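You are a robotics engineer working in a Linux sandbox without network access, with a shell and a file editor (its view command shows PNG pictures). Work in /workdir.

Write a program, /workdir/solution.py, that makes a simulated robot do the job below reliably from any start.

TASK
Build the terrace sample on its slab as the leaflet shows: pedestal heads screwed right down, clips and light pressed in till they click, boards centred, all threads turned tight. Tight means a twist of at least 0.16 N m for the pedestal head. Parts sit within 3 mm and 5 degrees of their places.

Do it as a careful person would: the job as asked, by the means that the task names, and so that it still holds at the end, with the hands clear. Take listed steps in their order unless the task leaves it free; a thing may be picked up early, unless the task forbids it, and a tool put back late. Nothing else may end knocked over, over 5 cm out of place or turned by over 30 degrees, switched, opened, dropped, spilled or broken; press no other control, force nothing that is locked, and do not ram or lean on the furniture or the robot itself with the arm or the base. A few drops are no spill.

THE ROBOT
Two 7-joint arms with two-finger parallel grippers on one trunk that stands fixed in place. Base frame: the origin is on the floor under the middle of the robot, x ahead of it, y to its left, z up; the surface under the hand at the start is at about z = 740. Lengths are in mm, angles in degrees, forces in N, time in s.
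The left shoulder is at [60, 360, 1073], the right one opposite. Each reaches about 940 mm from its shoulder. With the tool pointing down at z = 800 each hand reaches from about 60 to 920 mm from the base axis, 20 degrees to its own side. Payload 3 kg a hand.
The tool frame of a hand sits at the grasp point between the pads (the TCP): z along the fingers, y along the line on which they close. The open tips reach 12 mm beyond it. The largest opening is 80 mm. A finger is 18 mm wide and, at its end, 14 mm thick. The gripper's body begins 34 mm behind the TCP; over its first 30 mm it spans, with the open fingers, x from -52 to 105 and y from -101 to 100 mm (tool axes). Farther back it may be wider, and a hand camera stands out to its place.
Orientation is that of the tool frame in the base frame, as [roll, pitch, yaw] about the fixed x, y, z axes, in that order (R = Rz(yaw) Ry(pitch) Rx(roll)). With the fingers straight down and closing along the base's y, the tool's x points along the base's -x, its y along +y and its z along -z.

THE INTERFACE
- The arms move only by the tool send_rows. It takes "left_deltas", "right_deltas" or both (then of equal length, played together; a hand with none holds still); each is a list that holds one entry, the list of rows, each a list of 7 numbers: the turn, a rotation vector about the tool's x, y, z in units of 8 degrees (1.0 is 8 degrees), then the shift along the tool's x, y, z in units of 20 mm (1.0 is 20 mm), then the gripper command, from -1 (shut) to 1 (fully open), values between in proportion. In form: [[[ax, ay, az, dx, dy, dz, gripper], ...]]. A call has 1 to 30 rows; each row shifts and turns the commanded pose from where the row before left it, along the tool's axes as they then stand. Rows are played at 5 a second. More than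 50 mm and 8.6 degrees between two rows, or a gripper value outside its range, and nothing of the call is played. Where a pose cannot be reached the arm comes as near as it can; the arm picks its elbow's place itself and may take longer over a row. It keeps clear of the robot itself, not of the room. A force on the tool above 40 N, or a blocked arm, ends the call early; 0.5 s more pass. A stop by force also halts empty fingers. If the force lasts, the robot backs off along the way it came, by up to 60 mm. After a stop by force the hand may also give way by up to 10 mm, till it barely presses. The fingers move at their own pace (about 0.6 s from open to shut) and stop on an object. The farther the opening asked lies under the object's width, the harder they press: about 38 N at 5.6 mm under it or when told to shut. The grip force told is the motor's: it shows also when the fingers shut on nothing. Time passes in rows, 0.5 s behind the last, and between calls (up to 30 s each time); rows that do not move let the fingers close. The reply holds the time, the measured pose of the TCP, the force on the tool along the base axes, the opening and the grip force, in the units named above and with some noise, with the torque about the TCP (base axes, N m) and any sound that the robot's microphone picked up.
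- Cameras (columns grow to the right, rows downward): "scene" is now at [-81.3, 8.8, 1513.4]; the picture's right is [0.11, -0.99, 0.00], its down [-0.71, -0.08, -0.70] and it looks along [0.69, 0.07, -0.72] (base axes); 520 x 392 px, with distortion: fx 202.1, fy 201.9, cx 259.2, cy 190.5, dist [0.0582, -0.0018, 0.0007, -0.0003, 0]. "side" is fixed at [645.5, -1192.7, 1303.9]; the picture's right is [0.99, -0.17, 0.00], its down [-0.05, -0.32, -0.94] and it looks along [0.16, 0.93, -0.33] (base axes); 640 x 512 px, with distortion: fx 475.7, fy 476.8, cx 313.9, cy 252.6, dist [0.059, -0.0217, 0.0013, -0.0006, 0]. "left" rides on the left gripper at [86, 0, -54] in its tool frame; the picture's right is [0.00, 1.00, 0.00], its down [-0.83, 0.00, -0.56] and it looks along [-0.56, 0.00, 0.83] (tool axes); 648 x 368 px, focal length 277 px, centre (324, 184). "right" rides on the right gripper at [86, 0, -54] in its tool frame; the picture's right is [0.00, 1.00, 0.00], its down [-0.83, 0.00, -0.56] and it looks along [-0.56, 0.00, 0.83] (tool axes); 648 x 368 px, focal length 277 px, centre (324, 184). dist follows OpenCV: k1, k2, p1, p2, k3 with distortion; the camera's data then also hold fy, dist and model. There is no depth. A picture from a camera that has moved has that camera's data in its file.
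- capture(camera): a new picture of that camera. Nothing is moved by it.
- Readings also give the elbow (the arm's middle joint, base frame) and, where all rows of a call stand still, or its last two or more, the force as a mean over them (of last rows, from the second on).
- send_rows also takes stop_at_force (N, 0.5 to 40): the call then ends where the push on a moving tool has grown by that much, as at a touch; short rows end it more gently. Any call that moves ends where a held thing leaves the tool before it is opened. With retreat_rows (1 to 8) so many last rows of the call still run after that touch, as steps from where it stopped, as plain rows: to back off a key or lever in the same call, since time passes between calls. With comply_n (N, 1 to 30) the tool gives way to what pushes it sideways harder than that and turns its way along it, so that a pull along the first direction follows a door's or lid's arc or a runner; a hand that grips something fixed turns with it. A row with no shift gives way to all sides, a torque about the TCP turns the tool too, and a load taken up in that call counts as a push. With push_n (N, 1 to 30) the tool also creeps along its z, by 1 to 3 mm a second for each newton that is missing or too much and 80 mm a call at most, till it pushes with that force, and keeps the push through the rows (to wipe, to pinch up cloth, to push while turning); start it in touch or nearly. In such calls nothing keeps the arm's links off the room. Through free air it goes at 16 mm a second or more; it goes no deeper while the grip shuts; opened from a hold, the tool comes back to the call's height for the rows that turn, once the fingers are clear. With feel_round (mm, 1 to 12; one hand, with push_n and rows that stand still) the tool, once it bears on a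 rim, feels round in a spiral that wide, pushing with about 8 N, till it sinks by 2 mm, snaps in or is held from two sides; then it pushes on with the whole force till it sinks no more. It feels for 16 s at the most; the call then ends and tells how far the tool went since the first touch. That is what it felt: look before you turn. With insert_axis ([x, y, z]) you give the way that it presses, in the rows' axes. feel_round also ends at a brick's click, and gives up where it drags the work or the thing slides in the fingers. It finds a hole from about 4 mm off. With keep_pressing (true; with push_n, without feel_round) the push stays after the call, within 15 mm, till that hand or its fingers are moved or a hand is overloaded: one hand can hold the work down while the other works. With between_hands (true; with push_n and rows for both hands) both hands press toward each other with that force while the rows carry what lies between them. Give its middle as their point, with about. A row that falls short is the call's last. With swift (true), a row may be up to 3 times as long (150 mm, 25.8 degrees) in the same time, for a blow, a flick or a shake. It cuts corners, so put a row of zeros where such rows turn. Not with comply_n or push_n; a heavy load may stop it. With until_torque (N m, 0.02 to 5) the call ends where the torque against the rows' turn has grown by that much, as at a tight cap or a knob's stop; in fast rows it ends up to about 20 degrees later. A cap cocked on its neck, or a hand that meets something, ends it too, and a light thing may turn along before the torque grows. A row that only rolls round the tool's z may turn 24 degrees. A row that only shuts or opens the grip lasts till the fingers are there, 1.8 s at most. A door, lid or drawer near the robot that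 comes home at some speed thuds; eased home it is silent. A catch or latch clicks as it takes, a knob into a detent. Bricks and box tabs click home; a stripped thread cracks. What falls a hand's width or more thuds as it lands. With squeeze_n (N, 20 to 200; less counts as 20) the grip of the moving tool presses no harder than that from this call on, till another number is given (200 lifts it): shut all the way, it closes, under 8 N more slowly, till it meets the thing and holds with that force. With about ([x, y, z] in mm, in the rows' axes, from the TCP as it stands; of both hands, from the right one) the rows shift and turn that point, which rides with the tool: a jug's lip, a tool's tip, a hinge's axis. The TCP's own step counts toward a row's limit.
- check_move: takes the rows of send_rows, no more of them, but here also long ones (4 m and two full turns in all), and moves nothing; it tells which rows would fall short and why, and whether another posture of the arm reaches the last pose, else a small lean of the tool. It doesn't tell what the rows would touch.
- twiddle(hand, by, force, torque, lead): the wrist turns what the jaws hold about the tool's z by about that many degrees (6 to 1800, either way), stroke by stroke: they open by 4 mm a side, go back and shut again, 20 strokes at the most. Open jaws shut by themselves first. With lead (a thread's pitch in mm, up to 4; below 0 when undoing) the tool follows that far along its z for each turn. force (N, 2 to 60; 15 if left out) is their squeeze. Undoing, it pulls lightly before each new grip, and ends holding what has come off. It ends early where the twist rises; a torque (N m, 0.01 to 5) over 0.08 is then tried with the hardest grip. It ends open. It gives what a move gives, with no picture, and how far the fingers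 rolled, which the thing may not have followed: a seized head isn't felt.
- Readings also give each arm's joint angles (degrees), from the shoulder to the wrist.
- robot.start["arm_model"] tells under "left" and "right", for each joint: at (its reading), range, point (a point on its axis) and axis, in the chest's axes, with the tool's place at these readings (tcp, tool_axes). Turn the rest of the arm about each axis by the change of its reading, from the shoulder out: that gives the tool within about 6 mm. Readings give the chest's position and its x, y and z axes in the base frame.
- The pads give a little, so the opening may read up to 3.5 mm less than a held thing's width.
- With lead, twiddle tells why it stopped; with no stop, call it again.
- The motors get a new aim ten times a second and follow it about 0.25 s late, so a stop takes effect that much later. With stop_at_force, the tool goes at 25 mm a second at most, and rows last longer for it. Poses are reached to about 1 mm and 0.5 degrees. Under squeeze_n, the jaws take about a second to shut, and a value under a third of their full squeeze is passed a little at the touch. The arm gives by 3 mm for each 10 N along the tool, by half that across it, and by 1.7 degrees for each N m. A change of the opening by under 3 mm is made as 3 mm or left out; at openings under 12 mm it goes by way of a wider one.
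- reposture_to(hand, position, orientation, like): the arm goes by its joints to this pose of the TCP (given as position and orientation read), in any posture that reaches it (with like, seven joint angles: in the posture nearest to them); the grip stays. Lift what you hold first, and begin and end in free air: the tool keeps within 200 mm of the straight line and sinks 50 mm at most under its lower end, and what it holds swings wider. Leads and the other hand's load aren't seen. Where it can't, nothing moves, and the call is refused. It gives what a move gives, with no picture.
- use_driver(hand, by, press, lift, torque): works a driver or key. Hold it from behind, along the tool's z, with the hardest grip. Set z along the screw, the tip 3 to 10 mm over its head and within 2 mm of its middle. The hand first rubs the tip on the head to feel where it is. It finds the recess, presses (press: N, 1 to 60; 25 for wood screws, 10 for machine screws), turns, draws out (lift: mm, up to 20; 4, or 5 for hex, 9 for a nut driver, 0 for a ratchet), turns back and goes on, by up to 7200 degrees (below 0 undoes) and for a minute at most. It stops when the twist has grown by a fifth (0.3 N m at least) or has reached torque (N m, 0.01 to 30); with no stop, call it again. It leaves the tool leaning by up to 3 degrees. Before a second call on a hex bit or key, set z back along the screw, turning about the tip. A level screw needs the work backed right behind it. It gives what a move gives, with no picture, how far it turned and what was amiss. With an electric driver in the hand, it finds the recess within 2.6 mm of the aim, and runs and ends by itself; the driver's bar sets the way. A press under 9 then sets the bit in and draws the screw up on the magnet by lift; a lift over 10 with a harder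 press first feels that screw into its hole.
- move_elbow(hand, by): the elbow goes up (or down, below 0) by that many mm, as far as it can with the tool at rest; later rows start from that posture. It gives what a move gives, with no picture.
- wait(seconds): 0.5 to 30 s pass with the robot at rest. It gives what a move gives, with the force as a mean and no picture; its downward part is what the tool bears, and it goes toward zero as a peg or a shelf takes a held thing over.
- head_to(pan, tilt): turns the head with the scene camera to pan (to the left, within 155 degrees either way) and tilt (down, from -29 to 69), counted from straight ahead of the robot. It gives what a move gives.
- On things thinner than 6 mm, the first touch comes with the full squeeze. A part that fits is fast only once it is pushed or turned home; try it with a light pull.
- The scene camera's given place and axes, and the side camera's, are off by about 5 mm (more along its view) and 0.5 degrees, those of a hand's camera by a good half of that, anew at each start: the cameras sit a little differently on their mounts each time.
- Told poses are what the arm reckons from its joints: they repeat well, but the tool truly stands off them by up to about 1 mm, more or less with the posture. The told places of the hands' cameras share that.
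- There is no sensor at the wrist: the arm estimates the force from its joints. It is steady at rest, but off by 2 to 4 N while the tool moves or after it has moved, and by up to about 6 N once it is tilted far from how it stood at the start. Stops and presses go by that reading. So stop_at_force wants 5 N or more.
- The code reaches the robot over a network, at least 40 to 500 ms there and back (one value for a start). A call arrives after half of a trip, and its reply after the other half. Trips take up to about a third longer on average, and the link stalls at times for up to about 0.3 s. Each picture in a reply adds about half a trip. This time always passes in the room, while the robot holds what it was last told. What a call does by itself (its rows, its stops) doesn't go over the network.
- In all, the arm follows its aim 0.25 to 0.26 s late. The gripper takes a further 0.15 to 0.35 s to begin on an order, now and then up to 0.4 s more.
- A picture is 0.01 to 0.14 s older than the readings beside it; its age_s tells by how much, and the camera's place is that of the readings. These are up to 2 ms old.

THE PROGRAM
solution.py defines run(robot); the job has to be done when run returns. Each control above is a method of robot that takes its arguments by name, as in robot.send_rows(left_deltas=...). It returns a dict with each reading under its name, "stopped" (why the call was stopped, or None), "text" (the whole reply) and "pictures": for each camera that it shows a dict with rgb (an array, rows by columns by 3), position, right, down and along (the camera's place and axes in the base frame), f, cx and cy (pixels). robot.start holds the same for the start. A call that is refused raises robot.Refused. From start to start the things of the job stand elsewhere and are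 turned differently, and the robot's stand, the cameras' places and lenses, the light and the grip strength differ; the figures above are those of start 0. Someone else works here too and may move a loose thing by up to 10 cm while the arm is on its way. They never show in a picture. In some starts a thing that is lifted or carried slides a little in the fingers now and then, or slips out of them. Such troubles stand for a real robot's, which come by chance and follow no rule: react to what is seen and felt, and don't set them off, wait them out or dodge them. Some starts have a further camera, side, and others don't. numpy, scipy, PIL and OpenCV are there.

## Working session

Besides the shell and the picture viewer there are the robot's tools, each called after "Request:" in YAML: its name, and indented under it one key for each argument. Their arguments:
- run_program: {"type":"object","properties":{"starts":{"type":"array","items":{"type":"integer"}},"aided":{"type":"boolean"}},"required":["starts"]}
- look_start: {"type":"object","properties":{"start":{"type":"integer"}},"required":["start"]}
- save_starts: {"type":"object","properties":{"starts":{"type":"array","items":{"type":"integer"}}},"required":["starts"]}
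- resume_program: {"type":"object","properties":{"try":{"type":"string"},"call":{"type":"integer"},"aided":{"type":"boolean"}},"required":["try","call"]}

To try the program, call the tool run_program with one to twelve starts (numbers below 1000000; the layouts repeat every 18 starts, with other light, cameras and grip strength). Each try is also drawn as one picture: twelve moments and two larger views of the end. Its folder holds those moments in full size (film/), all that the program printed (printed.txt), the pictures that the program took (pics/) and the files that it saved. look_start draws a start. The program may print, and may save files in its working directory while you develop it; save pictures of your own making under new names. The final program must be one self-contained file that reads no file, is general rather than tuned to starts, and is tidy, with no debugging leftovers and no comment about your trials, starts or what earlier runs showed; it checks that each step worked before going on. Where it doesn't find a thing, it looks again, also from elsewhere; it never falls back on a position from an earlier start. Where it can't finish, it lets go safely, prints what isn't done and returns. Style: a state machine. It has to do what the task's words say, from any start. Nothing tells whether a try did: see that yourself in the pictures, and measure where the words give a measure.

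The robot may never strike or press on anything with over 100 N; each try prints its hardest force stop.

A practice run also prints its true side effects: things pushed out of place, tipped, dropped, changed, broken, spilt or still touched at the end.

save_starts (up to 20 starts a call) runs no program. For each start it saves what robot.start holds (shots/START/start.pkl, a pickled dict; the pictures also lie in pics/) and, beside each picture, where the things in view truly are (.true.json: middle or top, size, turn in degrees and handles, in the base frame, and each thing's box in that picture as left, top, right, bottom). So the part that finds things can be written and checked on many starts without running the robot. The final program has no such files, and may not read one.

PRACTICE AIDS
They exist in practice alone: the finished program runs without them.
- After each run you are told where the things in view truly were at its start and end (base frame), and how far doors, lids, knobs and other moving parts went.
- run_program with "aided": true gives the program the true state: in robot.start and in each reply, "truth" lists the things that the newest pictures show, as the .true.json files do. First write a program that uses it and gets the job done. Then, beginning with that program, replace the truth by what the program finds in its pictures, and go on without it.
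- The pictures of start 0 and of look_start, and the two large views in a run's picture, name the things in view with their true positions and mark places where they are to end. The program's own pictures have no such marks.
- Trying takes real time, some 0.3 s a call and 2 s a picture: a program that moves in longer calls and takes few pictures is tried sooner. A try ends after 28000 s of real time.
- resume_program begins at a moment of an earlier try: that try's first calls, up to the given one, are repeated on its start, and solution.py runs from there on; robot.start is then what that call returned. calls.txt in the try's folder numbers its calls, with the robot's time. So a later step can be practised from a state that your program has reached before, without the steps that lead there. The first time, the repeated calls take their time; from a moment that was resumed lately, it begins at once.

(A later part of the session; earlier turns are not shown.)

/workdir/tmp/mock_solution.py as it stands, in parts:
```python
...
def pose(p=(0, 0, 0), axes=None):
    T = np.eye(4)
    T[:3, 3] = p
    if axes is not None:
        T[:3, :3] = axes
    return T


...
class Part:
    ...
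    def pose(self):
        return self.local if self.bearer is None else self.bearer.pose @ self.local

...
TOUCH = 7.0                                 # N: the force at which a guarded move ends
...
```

```bash
cd /workdir; cat > dev/lg.sh <<'E'
#!/bin/bash
# lg.sh RUN [context]: log lines around troubles
sed -E 's/ cpu[0-9.]+//; s/\| slab.*//; s/Hold\(tips=//; s/roll=//; s/pitch=//; s/, cost=[0-9.]+//; s/  +/ /g; s/stopped in row/row/; s/the commanded pose.*//' /workdir/runs/$1/log.txt | grep -E -B${2:-2} -A${3:-1} '^([A-Z]| !|Trace)' | grep -v "RECOVER>" | cut -c1-170
E
cat > dev/l2.sh <<'E'
#!/bin/bash
# l2.sh RUN from to [fits]
awk -v a=$2 -v b=$3 -v f=${4:-0} '/^  [0-9]/{p=($1>=a&&$1<=b)} p&&(f||!/ fit /)&&!/^[A-Z]/{print}' /workdir/runs/$1/log2.txt | sed -E 's/  +/ /g; s/stopped in row/row/; s/\([a-z]+ hand\): the force on the tool changed.*/TOUCH/; s/; the commanded pose.*//' | cut -c1-170
E
chmod +x dev/*.sh; dev/lg.sh 012_start16 3 1; dev/l2.sh 012_start16 40 62
```

```text
[33] t100 GRASP>CARRY w49.4
[37] t104 CARRY>LOWER head [766.5 136.7 847.6] err [ 1.9 -1.1 -1.1] tilt 1.1/0 inhand [ 8.3 -0.6 26.7] [ 0.1 24.9 0.1] 
[39] t109 LOWER>RELEASE off [-0.6 0.1 13.4] F[-0.5 -0.8 -0.5]
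 ! 44 ['right hand out of reach, approached as far as the arm can: row 2 (row 2: the arm is stretched; short by 2.0 mm']
 ! 47 ['row 9 (right hand): the held thing left the tool; 
SCREW: the right arm was stopped: row 9 (right hand): the held thing left the tool; 
[43] t121 SCREW>RECOVER
[49] t131 CHECK>SCREW head [772.3 135.1 786. ] err [ 1.3 -0.9 -0.5] tilt 0.0/0 
 ! 54 ['right hand out of reach, approached as far as the arm can: row 3 (row 3: the arm is stretched; short by 8.0 mm']
 ! 55 ['right hand out of reach, approached as far as the arm can: row 1 (row 1: the arm is stretched; short by 15.0 m']
 ! 56 ['right hand out of reach, approached as far as the arm can: row 1 (row 1: the arm is stretched; short by 15.0 m']
 ! 57 ['right hand out of reach, approached as far as the arm can: row 1 (row 1: the arm is stretched; short by 15.0 m']
SCREW: the right hand doesn't get to its place
[53] t138 SCREW>RECOVER
[58] t147 CHECK>SCREW head [772.3 135.1 785.8] err [ 1.3 -0.9 -0.7] tilt 0.0/0 
 ! 63 ['right hand out of reach, approached as far as the arm can: row 3 (row 3: the arm is stretched; short by 8.0 mm']
 ! 64 ['right hand out of reach, approached as far as the arm can: row 1 (row 1: the arm is stretched; short by 15.0 m']
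 ! 65 ['right hand out of reach, approached as far as the arm can: row 1 (row 1: the arm is stretched; short by 16.0 m']
 ! 66 ['right hand out of reach, approached as far as the arm can: row 1 (row 1: the arm is stretched; short by 16.0 m']
SCREW: the right hand doesn't get to its place
[62] t152 SCREW>RECOVER
[67] t161 CHECK>SCREW head [772.2 135.1 785.8] err [ 1.2 -0.9 -0.7] tilt 0.0/0 
 ! 72 ['right hand out of reach, approached as far as the arm can: row 3 (row 3: the arm is stretched; short by 8.0 mm']
 ! 73 ['right hand out of reach, approached as far as the arm can: row 1 (row 1: the arm is stretched; short by 15.0 m']
 ! 74 ['right hand out of reach, approached as far as the arm can: row 1 (row 1: the arm is stretched; short by 15.0 m']
 ! 75 ['right hand out of reach, approached as far as the arm can: row 1 (row 1: the arm is stretched; short by 15.0 m']
SCREW: the right hand doesn't get to its place
[71] t167 SCREW>GIVE_UP
Not done: head, head, head, head, pad, pad, pad, pad, joist, joist, clip, clip, clip, clip, clip, clip, board, board, drilled board, light
[75] t167 GIVE_UP>PARK
 40 LOWER t105.6 r n1 [765.7, 135.0, 857.0] [179.9, 24.9, -148.2] F[-0.6, 0.6, -1.2] Tz-0.06 w49.4 
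 41 LOWER t107.1 r n3 [765.4, 135.0, 829.7] [179.9, 24.8, -148.2] F[0.7, 0.4, -0.4] Tz0.0 w49.4 
 42 LOWER t109.3 r n9 [765.5, 134.6, 817.7] [179.9, 24.7, -148.2] F[-0.5, -0.8, -0.5] Tz-0.08 w49.4 ['row 6 TOUCH
 43 RELEASE t110.8 r n1 [765.6, 133.7, 818.1] [179.9, 24.8, -148.2] F[-0.1, 0.6, -1.5] Tz-0.16 w62.4 
 44 SCREW t112.3 r n3 [764.8, 133.9, 816.9] [179.8, 17.7, -148.6] F[0.9, 0.0, -0.3] Tz-0.02 w62.4 ['right hand out of reach, approached as far as the arm can: row 2 (row 
 45 SCREW t114.9 r n8 [764.9, 133.2, 817.1] [-177.8, -17.5, 25.1] F[0.2, 1.3, -1.1] Tz-0.08 w62.4 
 46 SCREW t116.8 r n1 [764.3, 134.0, 817.2] [-177.7, -17.5, 24.7] F[-1.3, 1.5, -1.0] Tz-0.13 w50.5 
 47 SCREW t121.3 r n12 [768.6, 133.3, 829.3] [178.1, 18.2, -158.2] F[-2.8, 3.6, 1.4] Tz0.11 w10.7 ['row 9 (right hand): the held thing left the tool
 48 RECOVER t123.0 r n1 [768.6, 133.6, 829.0] [178.3, 18.4, -158.1] F[1.1, -0.1, -1.3] Tz0.01 w20.8 
 49 RECOVER t124.7 r n4 [756.0, 123.7, 875.2] [177.9, 18.1, -158.2] F[1.1, 0.6, -2.0] Tz-0.07 w20.8 
 50 CHECK t127.2 r n8 [754.5, 122.0, 873.3] [179.5, 14.9, -145.3] F[-0.1, 0.6, 0.3] Tz-0.07 w20.8 
 52 CHECK t131.3 r n12 [758.3, 121.9, 875.2] [168.2, 9.4, 163.7] F[0.8, -0.6, 0.1] Tz0.09 w20.8 
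 54 SCREW t134.5 r n6 [760.0, 123.5, 880.8] [169.8, 8.1, 164.0] F[0.5, 0.4, -0.7] Tz-0.03 w61.8 ['right hand out of reach, approached as far as the arm can: row 3 (row 3:
 55 SCREW t135.6 r n3 [760.0, 123.5, 880.8] [169.8, 8.1, 164.0] F[0.4, 0.4, -0.7] Tz-0.03 w61.8 ['right hand out of reach, approached as far as the arm can: row 1 (row 1:
 56 SCREW t136.7 r n3 [760.0, 123.5, 880.8] [169.8, 8.1, 164.0] F[0.4, 0.4, -0.7] Tz-0.03 w61.8 ['right hand out of reach, approached as far as the arm can: row 1 (row 1:
 57 SCREW t137.8 r n3 [760.0, 123.5, 880.8] [169.8, 8.1, 164.0] F[0.4, 0.4, -0.7] Tz-0.03 w61.8 ['right hand out of reach, approached as far as the arm can: row 1 (row 1:
 58 RECOVER t139.4 r n4 [750.6, 116.6, 928.8] [169.8, 8.1, 164.0] F[0.6, 1.4, -1.4] Tz-0.13 w61.8 
 59 CHECK t142.5 r n11 [756.4, 123.2, 875.4] [-179.9, 15.1, -145.5] F[0.0, -0.2, 0.1] Tz0.06 w61.8 
 61 CHECK t146.6 r n12 [756.5, 124.3, 876.0] [168.3, 9.7, 163.6] F[1.1, 0.1, -0.8] Tz0.03 w61.8 
```

```bash
cd /workdir && dev/lg.sh 012_start4 2 2; echo ======; dev/lg.sh 012_start5 2 2
```

```text
[119] t302 GRASP>CARRY w50.1
[123] t306 CARRY>LOWER head [581.8 157.4 848.2] err [0.5 0.1 0.5] tilt 1.1/0 inhand [-0.2 -0.5 25.4] [-0. -0.7 0.1] 
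 ! 128 ['row 6 (right hand): the force on the tool passed its limit at 40 N (the readings are from after the']
LOWER: the right arm was stopped: row 6 (right hand): the force on the tool passed its limit at 40 N (the readings are from after the stop); 
[125] t312 LOWER>RECOVER off [-0.2 -0.4 11.5] F[ 0. 1.8 -0.2]
--
[295] t677 CHECK>CHOOSE joist [666. 161.4 811.5] err [-1. -0.6 0.6] dyaw 0.1 tilt 0.0/0 
[297] t677 CHOOSE>DRAG
DRAG: the joist isn't where it was
[297] t703 DRAG>RECOVER 
--
[325] t754 GRASP>CARRY w16.6
[329] t757 CARRY>LOWER clip [731.9 165.4 905.8] err [161. 320.3 153.8] tilt 1.0/0 inhand [ 0.2 -0.5 14.3] [-0. 1. 0.2] 
LOWER: the clip doesn't go into its place
[331] t765 LOWER>RECOVER off [ 0.4 -0.2 21.7] F[-0.3 -0.4 -0.5]
--
[374] t835 GRASP>CARRY w16.6
[378] t840 CARRY>LOWER clip [602. 155.7 902.5] err [-65. -6.2 67.5] tilt 0.8/0 inhand [ 0.5 -0. 12.6] [-0.4 0.6 -0.1] 
LOWER: the clip doesn't go into its place
[380] t848 LOWER>RECOVER off [ 0.1 0.4 21.6] F[ 0.9 -0.2 1.3]
--
[479] t1016 GRASP>CARRY w57.7
[483] t1020 CARRY>LOWER board [523.7 73.8 903.7] err [-0.4 -0.2 -0.9] dyaw -0.3 tilt 0.2/0 inhand [-0.3 -0.5 20.9] [-0. -0.1 0.1] 
LOWER: the board doesn't go into its place
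[485] t1028 LOWER>RECOVER off [-0.1 0.1 26.3] F[ 0.8 0. -1.8]
--
[548] t1131 CHOOSE>CENTRE
[548] t1140 CENTRE>RETURN_SLAB 
 ! 554 ['row 13 (left hand): the force on the tool passed its limit at 40 N (the readings are from after the']
RETURN_SLAB: the left arm was stopped: row 13 (left hand): the force on the tool passed its limit at 40 N (the readings are from after the stop); 
[551] t1152 RETURN_SLAB>RECOVER
======
[19] t80 DRAW_SLAB>CHOOSE 
[31] t80 CHOOSE>SIGHT seat0 left head [ 710. -123.4 739.3] 12, 0, -12) turn 300 cost 12 
SIGHT: the head isn't where it was
[31] t90 SIGHT>RECOVER head [ 710. -123.4 739.3] err [30. 0.6 -0.2] tilt 0.0/0
--
[230] t509 GRASP>CARRY w38.8
[234] t512 CARRY>LOWER pad [771.5 -21.6 872.3] err [ 0.5 0.4 -1.7] tilt 0.3/0 inhand [-1.2 0.3 15.1] [-0.5 -0.1 -0.2] 
LOWER: the pad doesn't go into its place
[236] t519 LOWER>RECOVER off [-0.3 -0.6 41.5] F[-0.5 -0.8 -1.8]
[241] t523 CARRY>LOWER pad [773.4 -21.4 872.1] err [ 1.3 0.6 -1.9] tilt 0.7/0 inhand [-2. -0.3 15.6] [-0.8 -0.8 -0.2] 
LOWER: the pad doesn't go into its place
[243] t551 LOWER>RECOVER off [ 1.6 -2.2 41.6] F[-0.5 -0.4 -1.1]
--
[326] t675 CHECK>CHOOSE joist [682.1 136.4 810.5] err [ 0.1 0.4 -0.4] dyaw 0.3 tilt 0.0/0 
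[328] t675 CHOOSE>DRAG
DRAG: the joist isn't where it was
[328] t701 DRAG>RECOVER 
--
[481] t951 SIGHT>GRASP board [565.2 364.1 739.1] err [-0.8 -0.9 -0.5] dyaw -0.5 tilt 0.0/0
[484] t959 GRASP>CARRY w57.7
 ! 489 ['row 4 (left hand): the held thing left the tool; 
CARRY: the left arm was stopped: row 4 (left hand): the held thing left the tool; 
[488] t961 CARRY>RECOVER
RECOVER: the board left the fingers
[490] t963 CHOOSE>SIGHT seat16 left board [642.8 389.9 739. ] 8, 0.0, 0.0) turn 0 cost 5 
[490] t965 SIGHT>GRASP board [642.5 389.7 738.9] err [-0.5 -0.3 -0.7] dyaw -0.4 tilt 0.0/0
GRASP: a finger met something beside the board
[492] t971 GRASP>RECOVER w63.2
--
[563] t1083 CHOOSE>CENTRE
[563] t1090 CENTRE>RETURN_SLAB 
 ! 569 ['row 12 (left hand): the force on the tool passed its limit at 40 N (the readings are from after the']
RETURN_SLAB: the left arm was stopped: row 12 (left hand): the force on the tool passed its limit at 40 N (the readings are from after the stop); 
[566] t1101 RETURN_SLAB>RECOVER
```

```bash
cd /workdir; wc -l dev/p*.py; cat dev/p1_geometry.py dev/p2_parts.py
```

```text
   78 dev/p1_geometry.py
  186 dev/p2_parts.py
  233 dev/p3_vision.py
  171 dev/p4_arms.py
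  203 dev/p5_world.py
  609 dev/p6_job.py
 1480 total
import itertools
import math
from dataclasses import dataclass
from enum import Enum, auto
from functools import cached_property

import cv2
import numpy as np
from scipy.spatial.transform import Rotation

# ---------------------------------------------------------------- poses (4 x 4 matrices; mm and degrees)

UP = np.array([0.0, 0.0, 1.0])
DOWN = np.diag([-1.0, 1.0, -1.0])      # fingers straight down, camera on the robot's side


def pose(p=(0, 0, 0), axes=None):
    T = np.eye(4)
    T[:3, 3] = p
    if axes is not None:
        T[:3, :3] = axes
    return T


def shift(x=0.0, y=0.0, z=0.0):
    return pose((x, y, z))


def turn(axis, degrees):
    """Rotation matrix about 'x', 'y', 'z' or a vector."""
    axis = np.eye(3)["xyz".index(axis)] if isinstance(axis, str) else unit(axis)
    return Rotation.from_rotvec(axis * degrees, degrees=True).as_matrix()


def spin(axis, degrees):
    return pose(axes=turn(axis, degrees))


def twist(x):
    """The pose of a shift x[:3] and a rotation vector x[3:]."""
    return pose(x[:3], Rotation.from_rotvec(np.array(x[3:], float), degrees=True).as_matrix())


def rotation_vector(axes):
    return Rotation.from_matrix(axes).as_rotvec(degrees=True)


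def inverse(T):
    return pose(-T[:3, :3].T @ T[:3, 3], T[:3, :3].T)


def apply(T, points):
    return np.asarray(points, float) @ T[:3, :3].T + T[:3, 3]


def norm(v):
    return float(np.linalg.norm(v))


def unit(v):
    return np.asarray(v, float) / max(norm(v), 1e-9)


def wrap(degrees, period=360.0):
    return (degrees + period / 2) % period - period / 2


def heading(v):
    return math.degrees(math.atan2(v[1], v[0]))


def tilt(T):
    """The angle between a part's own z and the vertical."""
    return math.degrees(math.acos(np.clip(T[2, 2], -1, 1)))


def flat(x, y, z, yaw=0.0):
    return pose((x, y, z), turn("z", yaw))


# ---------------------------------------------------------------- shapes (own frame: z up from the underside, x lengthwise)

@dataclass(frozen=True, eq=False)
class Solid:
    """A convex piece, as points on its skin. Its outline is sought by its colour; with none it only hides things."""
    points: np.ndarray
    colour: str = None
    mark: bool = False      # its top face serves to spot the part

    @cached_property
    def top(self):
        return self.points[:, 2].max()


def lathe(colour, *profile, at=(0, 0), mark=False):
    """A round piece from (radius, height) pairs."""
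    angles = np.linspace(0, 2 * np.pi, 40, endpoint=False)
    radius, top = profile[-1]
    rings = [np.column_stack([at[0] + r * np.cos(angles), at[1] + r * np.sin(angles), np.full(40, z)])
             for r, z in (*profile, (radius / 2, top))]
    return Solid(np.vstack(rings), colour, mark)


def block(colour, xs, ys, zs, mark=False):
    grids = [np.linspace(low, high, math.ceil(abs(high - low) / 6) + 1) for low, high in (xs, ys)]
    return Solid(np.stack(np.meshgrid(*grids, zs), -1).reshape(-1, 3), colour, mark)


@dataclass(frozen=True)
class Hold:
    """A way to hold a part: the fingertips' height over its underside, the tool's lean, and how little it is liked."""
    tips: float
    roll: float = 0.0
    pitch: float = 0.0
    cost: float = 0.0

    def tool(self, opening):
        axes = turn("x", self.roll) @ turn("y", self.pitch) @ DOWN
        corners = [(x, y * (opening / 2 + FINGER), TIP) for x in (-9, 9) for y in (-1, 1)]
        lowest = (np.array(corners) @ axes.T)[:, 2].min()
        return pose((*(-7 * axes[:2, 2]), self.tips - lowest), axes)


def leaning(tips, *pitches):
    return [Hold(tips, 0, side * pitch, pitch) for pitch in pitches for side in ((1, -1) if pitch else (1,))]


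@dataclass(frozen=True, eq=False)
class Kind:
    name: str
    solids: list
    period: float           # the turn that maps it onto itself; 0 if it is round
    width: float = 0.0      # between the jaws
    opening: float = 0.0    # of the jaws as they come down round it
    holds: list = ()
    entry: float = 0.0      # how far over its place it first meets what guides it
    rest: float = 0.0       # how far over its place it may come to rest by itself
    drop: float = 0.0       # from how high it may be let go where the fingers can't follow it down
    clicks: bool = False    # it has a stem that is pressed home

    @cached_property
    def skin(self):
        return np.vstack([solid.points for solid in self.solids])

    @cached_property
    def size(self):
        """Half its length, half its width, and its height."""
        return self.skin.max(0)

    @property
    def turns(self):
        return np.arange(0, 360, self.period or 15)


FINGER = 14.5       # a fingertip's thickness
TIP = 12.0          # how far the tips reach beyond the TCP
TABLE_Z = 740.0
SLAB_TOP, HOLDER_TOP = 15.0, 12.0
STUDS = [(88, 80), (88, -80), (-88, 80), (-88, -80)]
BOARD_SOLID = Solid(np.vstack([block(None, (-120, 120), (-width, width), zs).points
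                               for width, zs in ((29, (0, 19.8)), (28, (20.8,)))]), "wood", mark=True)
BOARD_HOLDS = [Hold(8), Hold(13, cost=3), Hold(8, 0, 12, 15), Hold(8, 0, -12, 15)]

SLAB = Kind("slab", period=360, solids=[
    block(None, (-135, 135), (-135, 135), (0, SLAB_TOP)),
    block("green", (-128.5, -111.5), (-32.5, 32.5), (SLAB_TOP + 0.1,), mark=True),
    *(lathe("dark", (38, 15), (38, 19), at=at, mark=True) for at in STUDS),
    *(lathe("dark", (20.5, 19), (20.5, 37.5), at=at) for at in STUDS),
    *(lathe("yellow", (14, 38), (14, 51), (12, 53), at=at) for at in STUDS)])
HOLDER = Kind("holder", period=180, solids=[block("tan", (-101, 101), (-42.5, 42.5), (0, HOLDER_TOP), mark=True)])
HEAD = Kind("head", period=0, width=50, opening=62, holds=leaning(12, 0, 12, 24), entry=16, rest=12, solids=[
    lathe("dark", (20.5, 0), (20.5, 19.5)),
    lathe("dark", (25.8, 19.5), (25.8, 25.3), (24.8, 26.3), mark=True),
    lathe("dark", (4, 26.3), (4, 49), (1.5, 53))])
PAD = Kind("pad", period=0, width=39, opening=54, holds=leaning(1.5, 0, 10, 20), entry=27, rest=2, solids=[
    lathe("red", (20.8, 0), (20.8, 8), mark=True)])
JOIST = Kind("joist", period=180, width=36, opening=46, entry=19, rest=5, solids=[
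    block(None, (-102, 102), (-18, 18), (0, 24)),
    *(block("strip", (-101, 101), (11 * side, 16 * side), (24.1,), mark=True) for side in (-1, 1)),
    *(lathe("hole", (4.7, 24.1), at=(x, 0)) for x in (-88, -66, 0, 66, 88))],
    # Leaning across the joist gains reach and keeps the gripper's body off the leaflet behind it.
    holds=[Hold(10, cost=45)] + [Hold(3, side * roll, pitch, roll + abs(pitch))
                                 for roll in (14, 19) for side in (1, -1) for pitch in (0, 12, -12)])
CLIP = Kind("clip", period=0, width=17, opening=30, holds=leaning(2, 0, 12, 24), entry=8, rest=2, clicks=True, solids=[
    lathe("blue", (2, -8), (4, -6), (4, -0.5)),
    lathe("blue", (8.9, 0), (8.9, 10), (7, 12), mark=True)])
BOARD = Kind("board", period=180, width=57.6, opening=63.5, holds=BOARD_HOLDS, entry=12, drop=9.5, solids=[BOARD_SOLID])
DRILLED = Kind("drilled board", period=180, width=57.6, opening=63.5, holds=BOARD_HOLDS, entry=12, drop=9.5, solids=[
    BOARD_SOLID, lathe("hole", (8.5, 20.9))])
BORE = Kind("bore", period=0, solids=DRILLED.solids[1:])
LIGHT = Kind("light", period=0, width=30.5, opening=45, holds=leaning(1.5, 0, 12, 24), entry=12, rest=2, clicks=True,
             solids=[lathe(None, (8, -12), (8, -0.5)),
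                     lathe(None, (16.5, 0), (16.5, 8)),
                     lathe("steel", (16.5, 8), (14, 10.7)),
                     lathe("lens", (12.15, 10.8), mark=True)])
TOUCH_POINT = Kind("touch point", period=0, solids=[], holds=leaning(2, 0, 15, 25, 35, 45))
LOOSE_KINDS = (HOLDER, HEAD, PAD, JOIST, BOARD, DRILLED, CLIP, LIGHT)


def gripper_boxes(opening):
    """The gripper in its tool frame, as (x, y, z) ranges; the fingers come first."""
    inner = opening / 2
    fingers = [((-10, 10), sorted((side * (inner + near), side * (inner + far))), zs) for side in (-1, 1)
               for near, far, zs in ((0, FINGER, (-5, TIP)), (3, 17.5, (-9, -5)), (4, 21, (-14, -9)), (7, 27, (-34, -14)))]
    body = [((-24, 24), (-102, 102), (-64, -34)), ((-34, 34), (-102, 102), (-120, -64)),
            ((-52, -22), (-17, 17), (-80, -42)), ((22, 108), (-10, 10), (-120, -62)), ((76, 108), (-16, 16), (-76, -41))]
    return np.array(fingers + body, float)


class Part:
    """A thing in the room. Its pose is kept relative to what bears it (the slab, a hand), if anything does."""

    def __init__(self, kind, place):
        self.kind, self.bearer, self.local = kind, None, place

    @property
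    def pose(self):
        return self.local if self.bearer is None else self.bearer.pose @ self.local

    @pose.setter
    def pose(self, place):
        self.local = place if self.bearer is None else inverse(self.bearer.pose) @ place

    @property
    def at(self):
        return self.pose[:3, 3]

    def pass_to(self, bearer):
        place = self.pose
        self.bearer = bearer
        self.pose = place

    @property
    def skin(self):
        return apply(self.pose, self.kind.skin)

    @property
    def middle(self):
        return apply(self.pose, (0, 0, self.kind.size[2] / 2))

    def covers(self, points, margin=0.0):
        """Which of the points lie straight over or under the part."""
        x, y = abs(apply(inverse(self.pose), points)[..., :2]).T
        length, width = self.kind.size[:2] + margin
        return (x < length) & (y < width) if self.kind.period else np.hypot(x, y) < length


@dataclass(eq=False)
class Seat:
    """A place of the sample, given relative to the slab or to the part in another seat."""
    kind: Kind
    local: np.ndarray
    on: "Seat" = None
    part: Part = None


def leaflet_steps():
    """The sample's seats in the leaflet's order. The middle board comes last, as its neighbours hinder the fingers."""
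    heads = [Seat(HEAD, flat(x, y, 37.7)) for x, y in STUDS]
    pads = [Seat(PAD, shift(z=26.1), head) for head in heads]
    joists = [Seat(JOIST, flat(0, y, 71.7)) for y in (80, -80)]
    clips = [Seat(CLIP, shift(x, 0, 24), joist) for joist in joists for x in (66, 0, -66)]
    boards = [Seat(kind, flat(x, 0, 95.7, 90)) for kind, x in ((BOARD, 66), (BOARD, -66), (DRILLED, 0))]
    return heads + pads + joists + clips + boards + [Seat(LIGHT, shift(z=20.8), boards[-1])]
```

```bash
cd /workdir; cat dev/p4_arms.py
```

```text
# ---------------------------------------------------------------- arms

WRIST_BEHIND, WRIST_ASIDE = 207.0, 88.0     # the wrist's centre, from the TCP
WRIST_REACH = 713.0                         # how far from the shoulder that centre can be
WRIST_SWING = 145.0                         # how far the last joint may turn either way from the middle of its range
TOUCH = 7.0                                 # N: the force at which a guarded move ends


class Trouble(Exception):
    """Something didn't go as the present step needs it to."""


class Link:
    """The robot, with its newest readings."""

    def __init__(self, robot):
        self.robot, self.reading = robot, robot.start
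        self.snaps = 0      # how many clicks were heard

    def send(self, **arguments):
        try:
            self.reading = self.robot.send_rows(**arguments)
        except self.robot.Refused as refusal:
            raise Trouble(f"a move was refused: {refusal}")
        self.snaps += any(line.startswith("heard") and ("snap" in line or "click" in line)
                          for line in self.reading["text"].splitlines())
        return self.reading["stopped"]


class Arm:
    """One arm with its gripper and camera. `aim` is the pose last commanded, `pose` the one measured."""

    def __init__(self, link, side):
        self.link, self.side = link, side
        start = link.reading
        self.sign = 1 if side == "left" else -1
        self.shoulder = np.add(start["chest position"], start["arm_model"][side]["point"][0])
        self.aim, self.opening = self.pose, self.width
        self.camera_seat = inverse(self.pose) @ Shot(start["pictures"][side]).told
        self.mount = np.eye(4)      # the camera's true place relative to its told one
        self.load = None
        self.free_force = np.zeros(3)       # the force read before the last approach

    def read(self, name):
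        return np.array(self.link.reading[f"{self.side}_{name}"], float)

    @property
    def pose(self):
        return pose(self.read("position"), Rotation.from_euler("xyz", self.read("orientation"), degrees=True).as_matrix())

    @property
    def width(self):
        return float(self.read("width"))

    @property
    def holds_load(self):
        return self.load is not None and self.width > self.load.kind.width / 2

    def bearing(self, point):
        return heading(np.asarray(point)[:2] - self.shoulder[:2])

    def middle_yaw(self, point):
        """The tool's yaw at which the last joint stands in the middle of its range."""
        return self.bearing(point) - 45 * self.sign

    def angles(self, tool):
        """The tool's yaw, counted so that the last joint can follow it, and its lean as a rotation vector."""
        axis = np.cross(-UP, tool[:3, 2])
        lean = unit(axis) * math.degrees(math.atan2(norm(axis), -tool[2, 2]))
        yaw = heading(twist([0, 0, 0, *-lean])[:3, :3] @ tool[:3, 1]) - 90
        middle = self.middle_yaw(tool[:3, 3])
        return middle + wrap(yaw - middle), lean

    def swing(self, tool):
        return self.angles(tool)[0] - self.middle_yaw(tool[:3, 3])

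    def spare_reach(self, tool):
        """By how many mm the pose lies within the arm's reach."""
        if abs(self.swing(tool)) > WRIST_SWING:
            return -math.inf
        x, y, z = apply(inverse(tool), self.shoulder)
        return WRIST_REACH - math.hypot(math.hypot(x, y) - WRIST_ASIDE, z + WRIST_BEHIND)

    def line(self, start, goal, step):
        """Poses along the straight way between two poses, a row apart."""
        (yaw, lean), (goal_yaw, goal_lean) = self.angles(start), self.angles(goal)
        way = goal[:3, 3] - start[:3, 3]
        rows = max(1, math.ceil(max(norm(way) / step, (abs(goal_yaw - yaw) + norm(goal_lean - lean)) / 8.4)))
        return [twist([*(start[:3, 3] + t * way), *(lean + t * (goal_lean - lean))])
                @ pose(axes=turn("z", yaw + t * (goal_yaw - yaw)) @ DOWN) for t in np.arange(1, rows + 1) / rows]

    def rows(self, poses):
        """The rows that lead through these poses; the aim moves on to the last."""
        rows = []
        for goal in poses:
            step = inverse(self.aim) @ goal
            rows.append([*rotation_vector(step[:3, :3]) / 8, *step[:3, 3] / 20, min(1.0, self.opening / 40 - 1)])
            self.aim = goal
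        return [np.round(rows, 6).tolist()]

    def play(self, poses, **options):
        """Go through the poses. Tells whether the force or torque named in the options ended the move."""
        for first in range(0, len(poses), 30):
            way = unit((poses[-1] - [self.aim, *poses][-2])[:3, 3])
            stopped = self.link.send(**{f"{self.side}_deltas": self.rows(poses[first:first + 30])}, **options)
            if stopped and "row's line" in stopped:
                self.aim = pose(way * (way @ (self.pose - self.aim)[:3, 3])) @ self.aim
            elif stopped or "out of reach" in self.link.reading["text"]:
                self.aim = self.pose
            if self.load and not self.holds_load:
                raise Trouble(f"the {self.load.kind.name} left the fingers")
            if stopped and "asked" in stopped:
                return True
            if stopped:
                raise Trouble(f"the {self.side} arm was stopped: {stopped}")
        return False

    def move(self, *goals, step=45.0, rest=0, **options):
        """Go straight from goal to goal, with a pause at each corner."""
        poses = [self.aim]
        for goal in goals:
            if not np.allclose(goal, poses[-1], atol=0.02):
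                poses += self.line(poses[-1], goal, step) + [goal]
        return self.play(poses[1:-1] + [goals[-1]] * rest, **options)

    def approach(self, near, goal, step):
        """Go to near, and feel on to the goal, less what the hand lags sideways. Tells whether it met something."""
        for _ in range(3):
            self.move(near, step=25, rest=1)
            lag = (near - self.pose)[:3, 3]
            if norm(lag) < 2.5 and norm(rotation_vector((inverse(self.pose) @ near)[:3, :3])) < 1.2:
                break
            self.aim = self.pose
        else:
            raise Trouble(f"the {self.side} hand doesn't get to its place")
        self.free_force = self.read("force")
        way = unit((goal - near)[:3, 3])
        aside = pose(0.8 * (lag - way * (lag @ way)))
        return self.play(self.line(aside @ near, aside @ goal, step), stop_at_force=TOUCH)

    def roll(self, degrees, advance=0.0, **options):
        """Turn about the tool's z, and advance along it meanwhile."""
        rows = max(1, math.ceil(abs(degrees) / 22.5))
        return self.play([self.aim @ pose((0, 0, share * advance), turn("z", share * degrees))
                          for share in np.arange(1, rows + 1) / rows], **options)

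    def grip(self, opening, squeeze=200):
        self.opening = opening
        self.play([self.aim], squeeze_n=squeeze)

    def shoot(self, picture=None):
        shot = Shot(picture or self.link.robot.capture(camera=self.side)["pictures"][self.side], self.mount)
        fingers = [block(None, xs, ys, -zs) for xs, ys, zs in gripper_boxes(self.width)[:8]]
        shot.fingers = [(fingers, shot.told @ inverse(self.camera_seat) @ pose(axes=DOWN))]
        return shot

    def view(self, point, distance, axes):
        """The pose from which the camera looks at a point, leaning outward as far as the reach asks for."""
        outward = turn("z", self.bearing(point)) @ (0, -1, 0)
        for lean in range(0, 40, 5):
            leaning_axes = turn(outward, lean) @ axes
            tool = pose(point - leaning_axes @ (CAMERA + distance * SIGHT), leaning_axes)
            if self.spare_reach(tool) > 0:
                return tool
        raise Trouble(f"the {self.side} camera can't get a view of {np.round(point)}")

    def facing(self, point, yaw=0.0, lean=0.0):
        """Tool axes with the camera on the shoulder's side of the point (or turned by yaw), leaning outward."""
        return turn("z", self.bearing(point)) @ turn("y", -lean) @ turn("z", yaw) @ DOWN
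```

```bash
cd /workdir; cat dev/p5_world.py
```

```text
# ---------------------------------------------------------------- what is where

class World:
    """The slab, the parts seen so far and the room between them."""

    def __init__(self):
        self.slab = None
        self.parts = []
        self.table = TABLE_Z

    def loose(self, *kinds):
        return [part for part in self.parts if part.kind in kinds and part.bearer is None]

    @property
    def mounted(self):
        return [part for part in self.parts if part.bearer is self.slab]

    def obstacles(self, *but):
        """Points on all things that are not in a hand."""
        return np.vstack([np.zeros((0, 3))] + [part.skin for part in self.parts
                                               if part not in but and not isinstance(part.bearer, Arm)])

    def room(self, tool, opening, obstacles):
        """The least distance between the gripper and anything that it could meet on its way down to that pose."""
        boxes = gripper_boxes(opening)
        lowest = lowest_point(tool, opening)
        if lowest < self.table + 0.9:
            return -math.inf
        near = obstacles[(obstacles[:, 2] > lowest - 0.9) & (np.hypot(*(obstacles - tool[:3, 3])[:, :2].T) < 170)]
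        points = apply(inverse(tool), near)[:, None]
        outside = np.maximum(boxes[..., 0] - points, points - boxes[..., 1])
        return float((np.linalg.norm(np.maximum(outside, 0), axis=2) + np.minimum(outside.max(2), 0)).min(initial=100))

    def ceiling(self, start, goal):
        """The height of the tallest thing that a hand passes between two points."""
        points, way = self.obstacles(), (goal - start)[:2]
        along = np.clip((points - start)[:, :2] @ way / max(way @ way, 1e-6), 0, 1)
        near = np.linalg.norm((points - start)[:, :2] - along[:, None] * way, axis=1) < 140
        return points[near, 2].max(initial=self.table + HEAD.size[2])

    def track(self, shot):
        """Bring the slab's pose up to date from a picture. Tells whether it was seen."""
        self.slab.pose = shift(z=self.table - self.slab.at[2]) @ self.slab.pose
        result = fit([shot], self.slab, self.parts, (4, 4, 0.6, 0, 0, 1.2), 8, riders=self.mounted)
        if not result.good:
            for place in spot(shot, SLAB, self.table)[:2]:
                before, self.slab.pose = self.slab.pose, place
                result = fit([shot], self.slab, self.parts, (6, 6, 0.6, 0, 0, 2), 10, riders=self.mounted)
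                self.slab.pose = before
                if result.good and result.count > 60:
                    break
            else:
                return False
        self.slab.pose = result.pose
        return True

    def refit(self, shot, part, reach=8):
        """Fit a part that lies flat. A joist's holes repeat, so it is tried at several places along its length."""
        slack = (5, 5, 0.2, 0, 0, 2.5 if part.kind.period else 0)
        tries = [Part(part.kind, part.pose @ shift(x)) for x in ((0, -7, 7, -14, 14) if part.kind is JOIST else (0,))]
        others = [other for other in self.parts if other is not part]
        return max((fit([shot], trial, others, slack, reach) for trial in tries), key=lambda result: result.score)

    def refine(self, shot, part):
        """Take up the play that a mounted joist or board has on its guides."""
        if part.kind.period:
            riders = [other for other in self.mounted if other.kind.clicks and part.kind in (JOIST, DRILLED)
                      and abs(other.at[2] - part.at[2] - part.kind.size[2]) < 3 and part.covers(other.at)]
            result = fit([shot], part, self.parts, (0.7 if part.kind is JOIST else 2, 0.7, 0, 0, 0, 0.4), 5, riders)
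            if result.good:
                change = result.pose @ inverse(part.pose)
                for member in (part, *riders):
                    member.pose = change @ member.pose

    def find_over(self, shot, part, place):
        """Fit a part at its place, or else as far over it as it may have come to rest."""
        others = [other for other in self.parts if other is not part]
        slack = (5 if part.kind in (BOARD, DRILLED) else 2, 2, 0.4, 0, 0, 1.5 if part.kind.period else 0)
        results = []
        for rise in np.arange(0, part.kind.entry + 1, 3):
            results.append(fit([shot], Part(part.kind, shift(z=rise) @ place), others, slack, 10))
            if results[-1].good and norm(misplacement(part.kind, shift(z=rise) @ place, results[-1].pose)) < 2.2:
                return results[-1]
        return max(results, key=lambda result: result.score)

    def fit_in_hand(self, shot, part):
        """Where a held part is: as it was grasped, unless the picture shows that it has slid or rolled in the fingers."""
        others = [other for other in self.parts if other is not part]
        rolls, slack = [0], (0.7, 0.4, 1.2, 0.5, 1.5, 0)
        if part.kind is JOIST:
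            roll = rotation_vector((part.local @ pose(axes=DOWN))[:3, :3])[0]
            rolls, slack = [0, 0.4 * roll, 0.8 * roll], (1.5, 1.5, 2, 5, 2, 0.7)
        elif part.kind.period:
            slack = (0.5, 0.5, 1.5, 1, 2, 0.5)
        best = None
        for slide in (0, 3, 6, 9, 12):
            for roll in rolls:
                place = shift(z=-slide) @ part.pose @ shift(z=17) @ spin("x", roll) @ shift(z=-17)
                result = fit([shot], Part(part.kind, place), others, slack, 14)
                if best is None or result.share > best.share + 0.03:
                    best = result
            if best.share > 0.8:
                break
        return best.pose if best.share > 0.45 else part.pose

    def review(self, shot, parts):
        """Bring loose parts up to date from a picture, and forget those that should show in it but don't."""
        for part in parts:
            result = self.refit(shot, part)
            if result.good:
                part.pose = result.pose
            elif result.expected >= 20 and result.share < 0.35:
                self.parts.remove(part)

    def board_kind(self, shot, board):
        return DRILLED if fit([shot], Part(BORE, board.pose), [], (2, 2, 0, 0, 0, 0), 3).share > 0.6 else BOARD

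    def settle(self, shot, kind, place):
        """Where a thing spotted on the table truly is, if the line of sight meets the slab or the holder first."""
        top = place[:3, 3] + UP * max(solid.top for solid in kind.solids if solid.mark)
        ray = shot.camera[:3, 3] - top
        for base in self.loose(SLAB, HOLDER):
            raised = place[:3, 3] + ray / ray[2] * (SLAB_TOP if base.kind is SLAB else HOLDER_TOP)
            if base.covers(raised):
                return pose(raised, place[:3, :3])
        return place

    def scan(self, shot, *kinds):
        """Add the upright parts of these kinds that a picture shows."""
        for kind in dict.fromkeys(BOARD if kind is DRILLED else kind for kind in kinds):
            trials = [Part(kind, self.settle(shot, kind, place)) for place in spot(shot, kind, self.table)]
            results = [self.refit(shot, trial, 10 if kind is BOARD else 7) for trial in trials]
            sure = [result for result in results if result.good and result.score > (1.6 if kind is JOIST else 1.1)
                    and (result.count > 60 or not kind.period)]
            for result in sorted(sure, key=lambda result: -result.score):
                part, points = Part(kind, result.pose), self.obstacles()
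                taken = part.covers(points[points[:, 2] > part.at[2] + 3], -3).any()
                if not taken and not (kind.clicks and part.at[2] < self.table + 5):
                    part.kind = self.board_kind(shot, part) if kind is BOARD else kind
                    self.parts.append(part)


def misplacement(kind, place, actual):
    """How far a part is off its place, in that place's axes. Along a board it doesn't count: that is set later."""
    return (inverse(place) @ actual)[:3, 3] * (kind not in (BOARD, DRILLED), 1, 1)


def lowest_point(tool, opening):
    return float(((gripper_boxes(opening) * tool[2, :3, None]).min(2).sum(1)).min() + tool[2, 3])


@dataclass
class Plan:
    """Who takes which part how, and where it goes: to its seat, or to a resting place on the way."""
    cost: float
    arm: Arm
    part: Part
    hold: Hold
    turn: float
    resting_place: np.ndarray = None
    setbacks: int = 0       # how often it went wrong with the part in the hand
    fast: bool = False      # the part was felt to get tight or heard to click

    @property
    def tool(self):
        return self.part.pose @ spin("z", self.turn) @ self.hold.tool(self.part.kind.opening)


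def best_turn(world, arm, kind, place, tool_on_part, obstacles, rises=(0,), leeway=0.0):
    """Of the turns that leave a part at that place as it is, the one that suits the hand: (cost, turn, rise)."""
    options = [(math.inf, 0.0, 0.0)]
    for angle in kind.turns:
        for rise in rises:
            tool = shift(z=rise) @ place @ spin("z", angle) @ tool_on_part
            spare, swing = arm.spare_reach(tool), arm.swing(tool)
            if spare < -leeway or abs(swing) > WRIST_SWING - 12 + leeway:
                continue
            room = world.room(tool, kind.opening, obstacles)
            if room > -1 - leeway / 2:
                cost = 3 * max(0, 8 - room) + 0.5 * max(0, 15 - spare) + 0.04 * abs(swing - 25 * arm.sign) + rise
                options.append((cost, angle, rise))
    return min(options)


def best_plan(world, arms, parts, goal, failed=()):
    """The cheapest way to bring one of the parts to the goal with one hand, or None."""
    plans = []
    for part in parts:
        kind, obstacles = part.kind, world.obstacles(part)
        for arm in arms:
            for hold in sorted(kind.holds, key=lambda hold: hold.cost):
                if plans and hold.cost > min(plan.cost for plan in plans):
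                    break
                tool = hold.tool(kind.opening)
                taking, angle, _ = best_turn(world, arm, kind, part.pose, tool, obstacles)
                if taking < math.inf:
                    placing = best_turn(world, arm, kind, goal, tool, obstacles, {0, kind.drop})[0]
                    penalty = sum(15 + 15 * (hold == old_hold) for old_part, old_hold in failed if old_part is part)
                    if placing < math.inf:
                        plans.append(Plan(hold.cost + taking + placing + penalty, arm, part, hold, angle))
    return min(plans, key=lambda plan: plan.cost, default=None)
```

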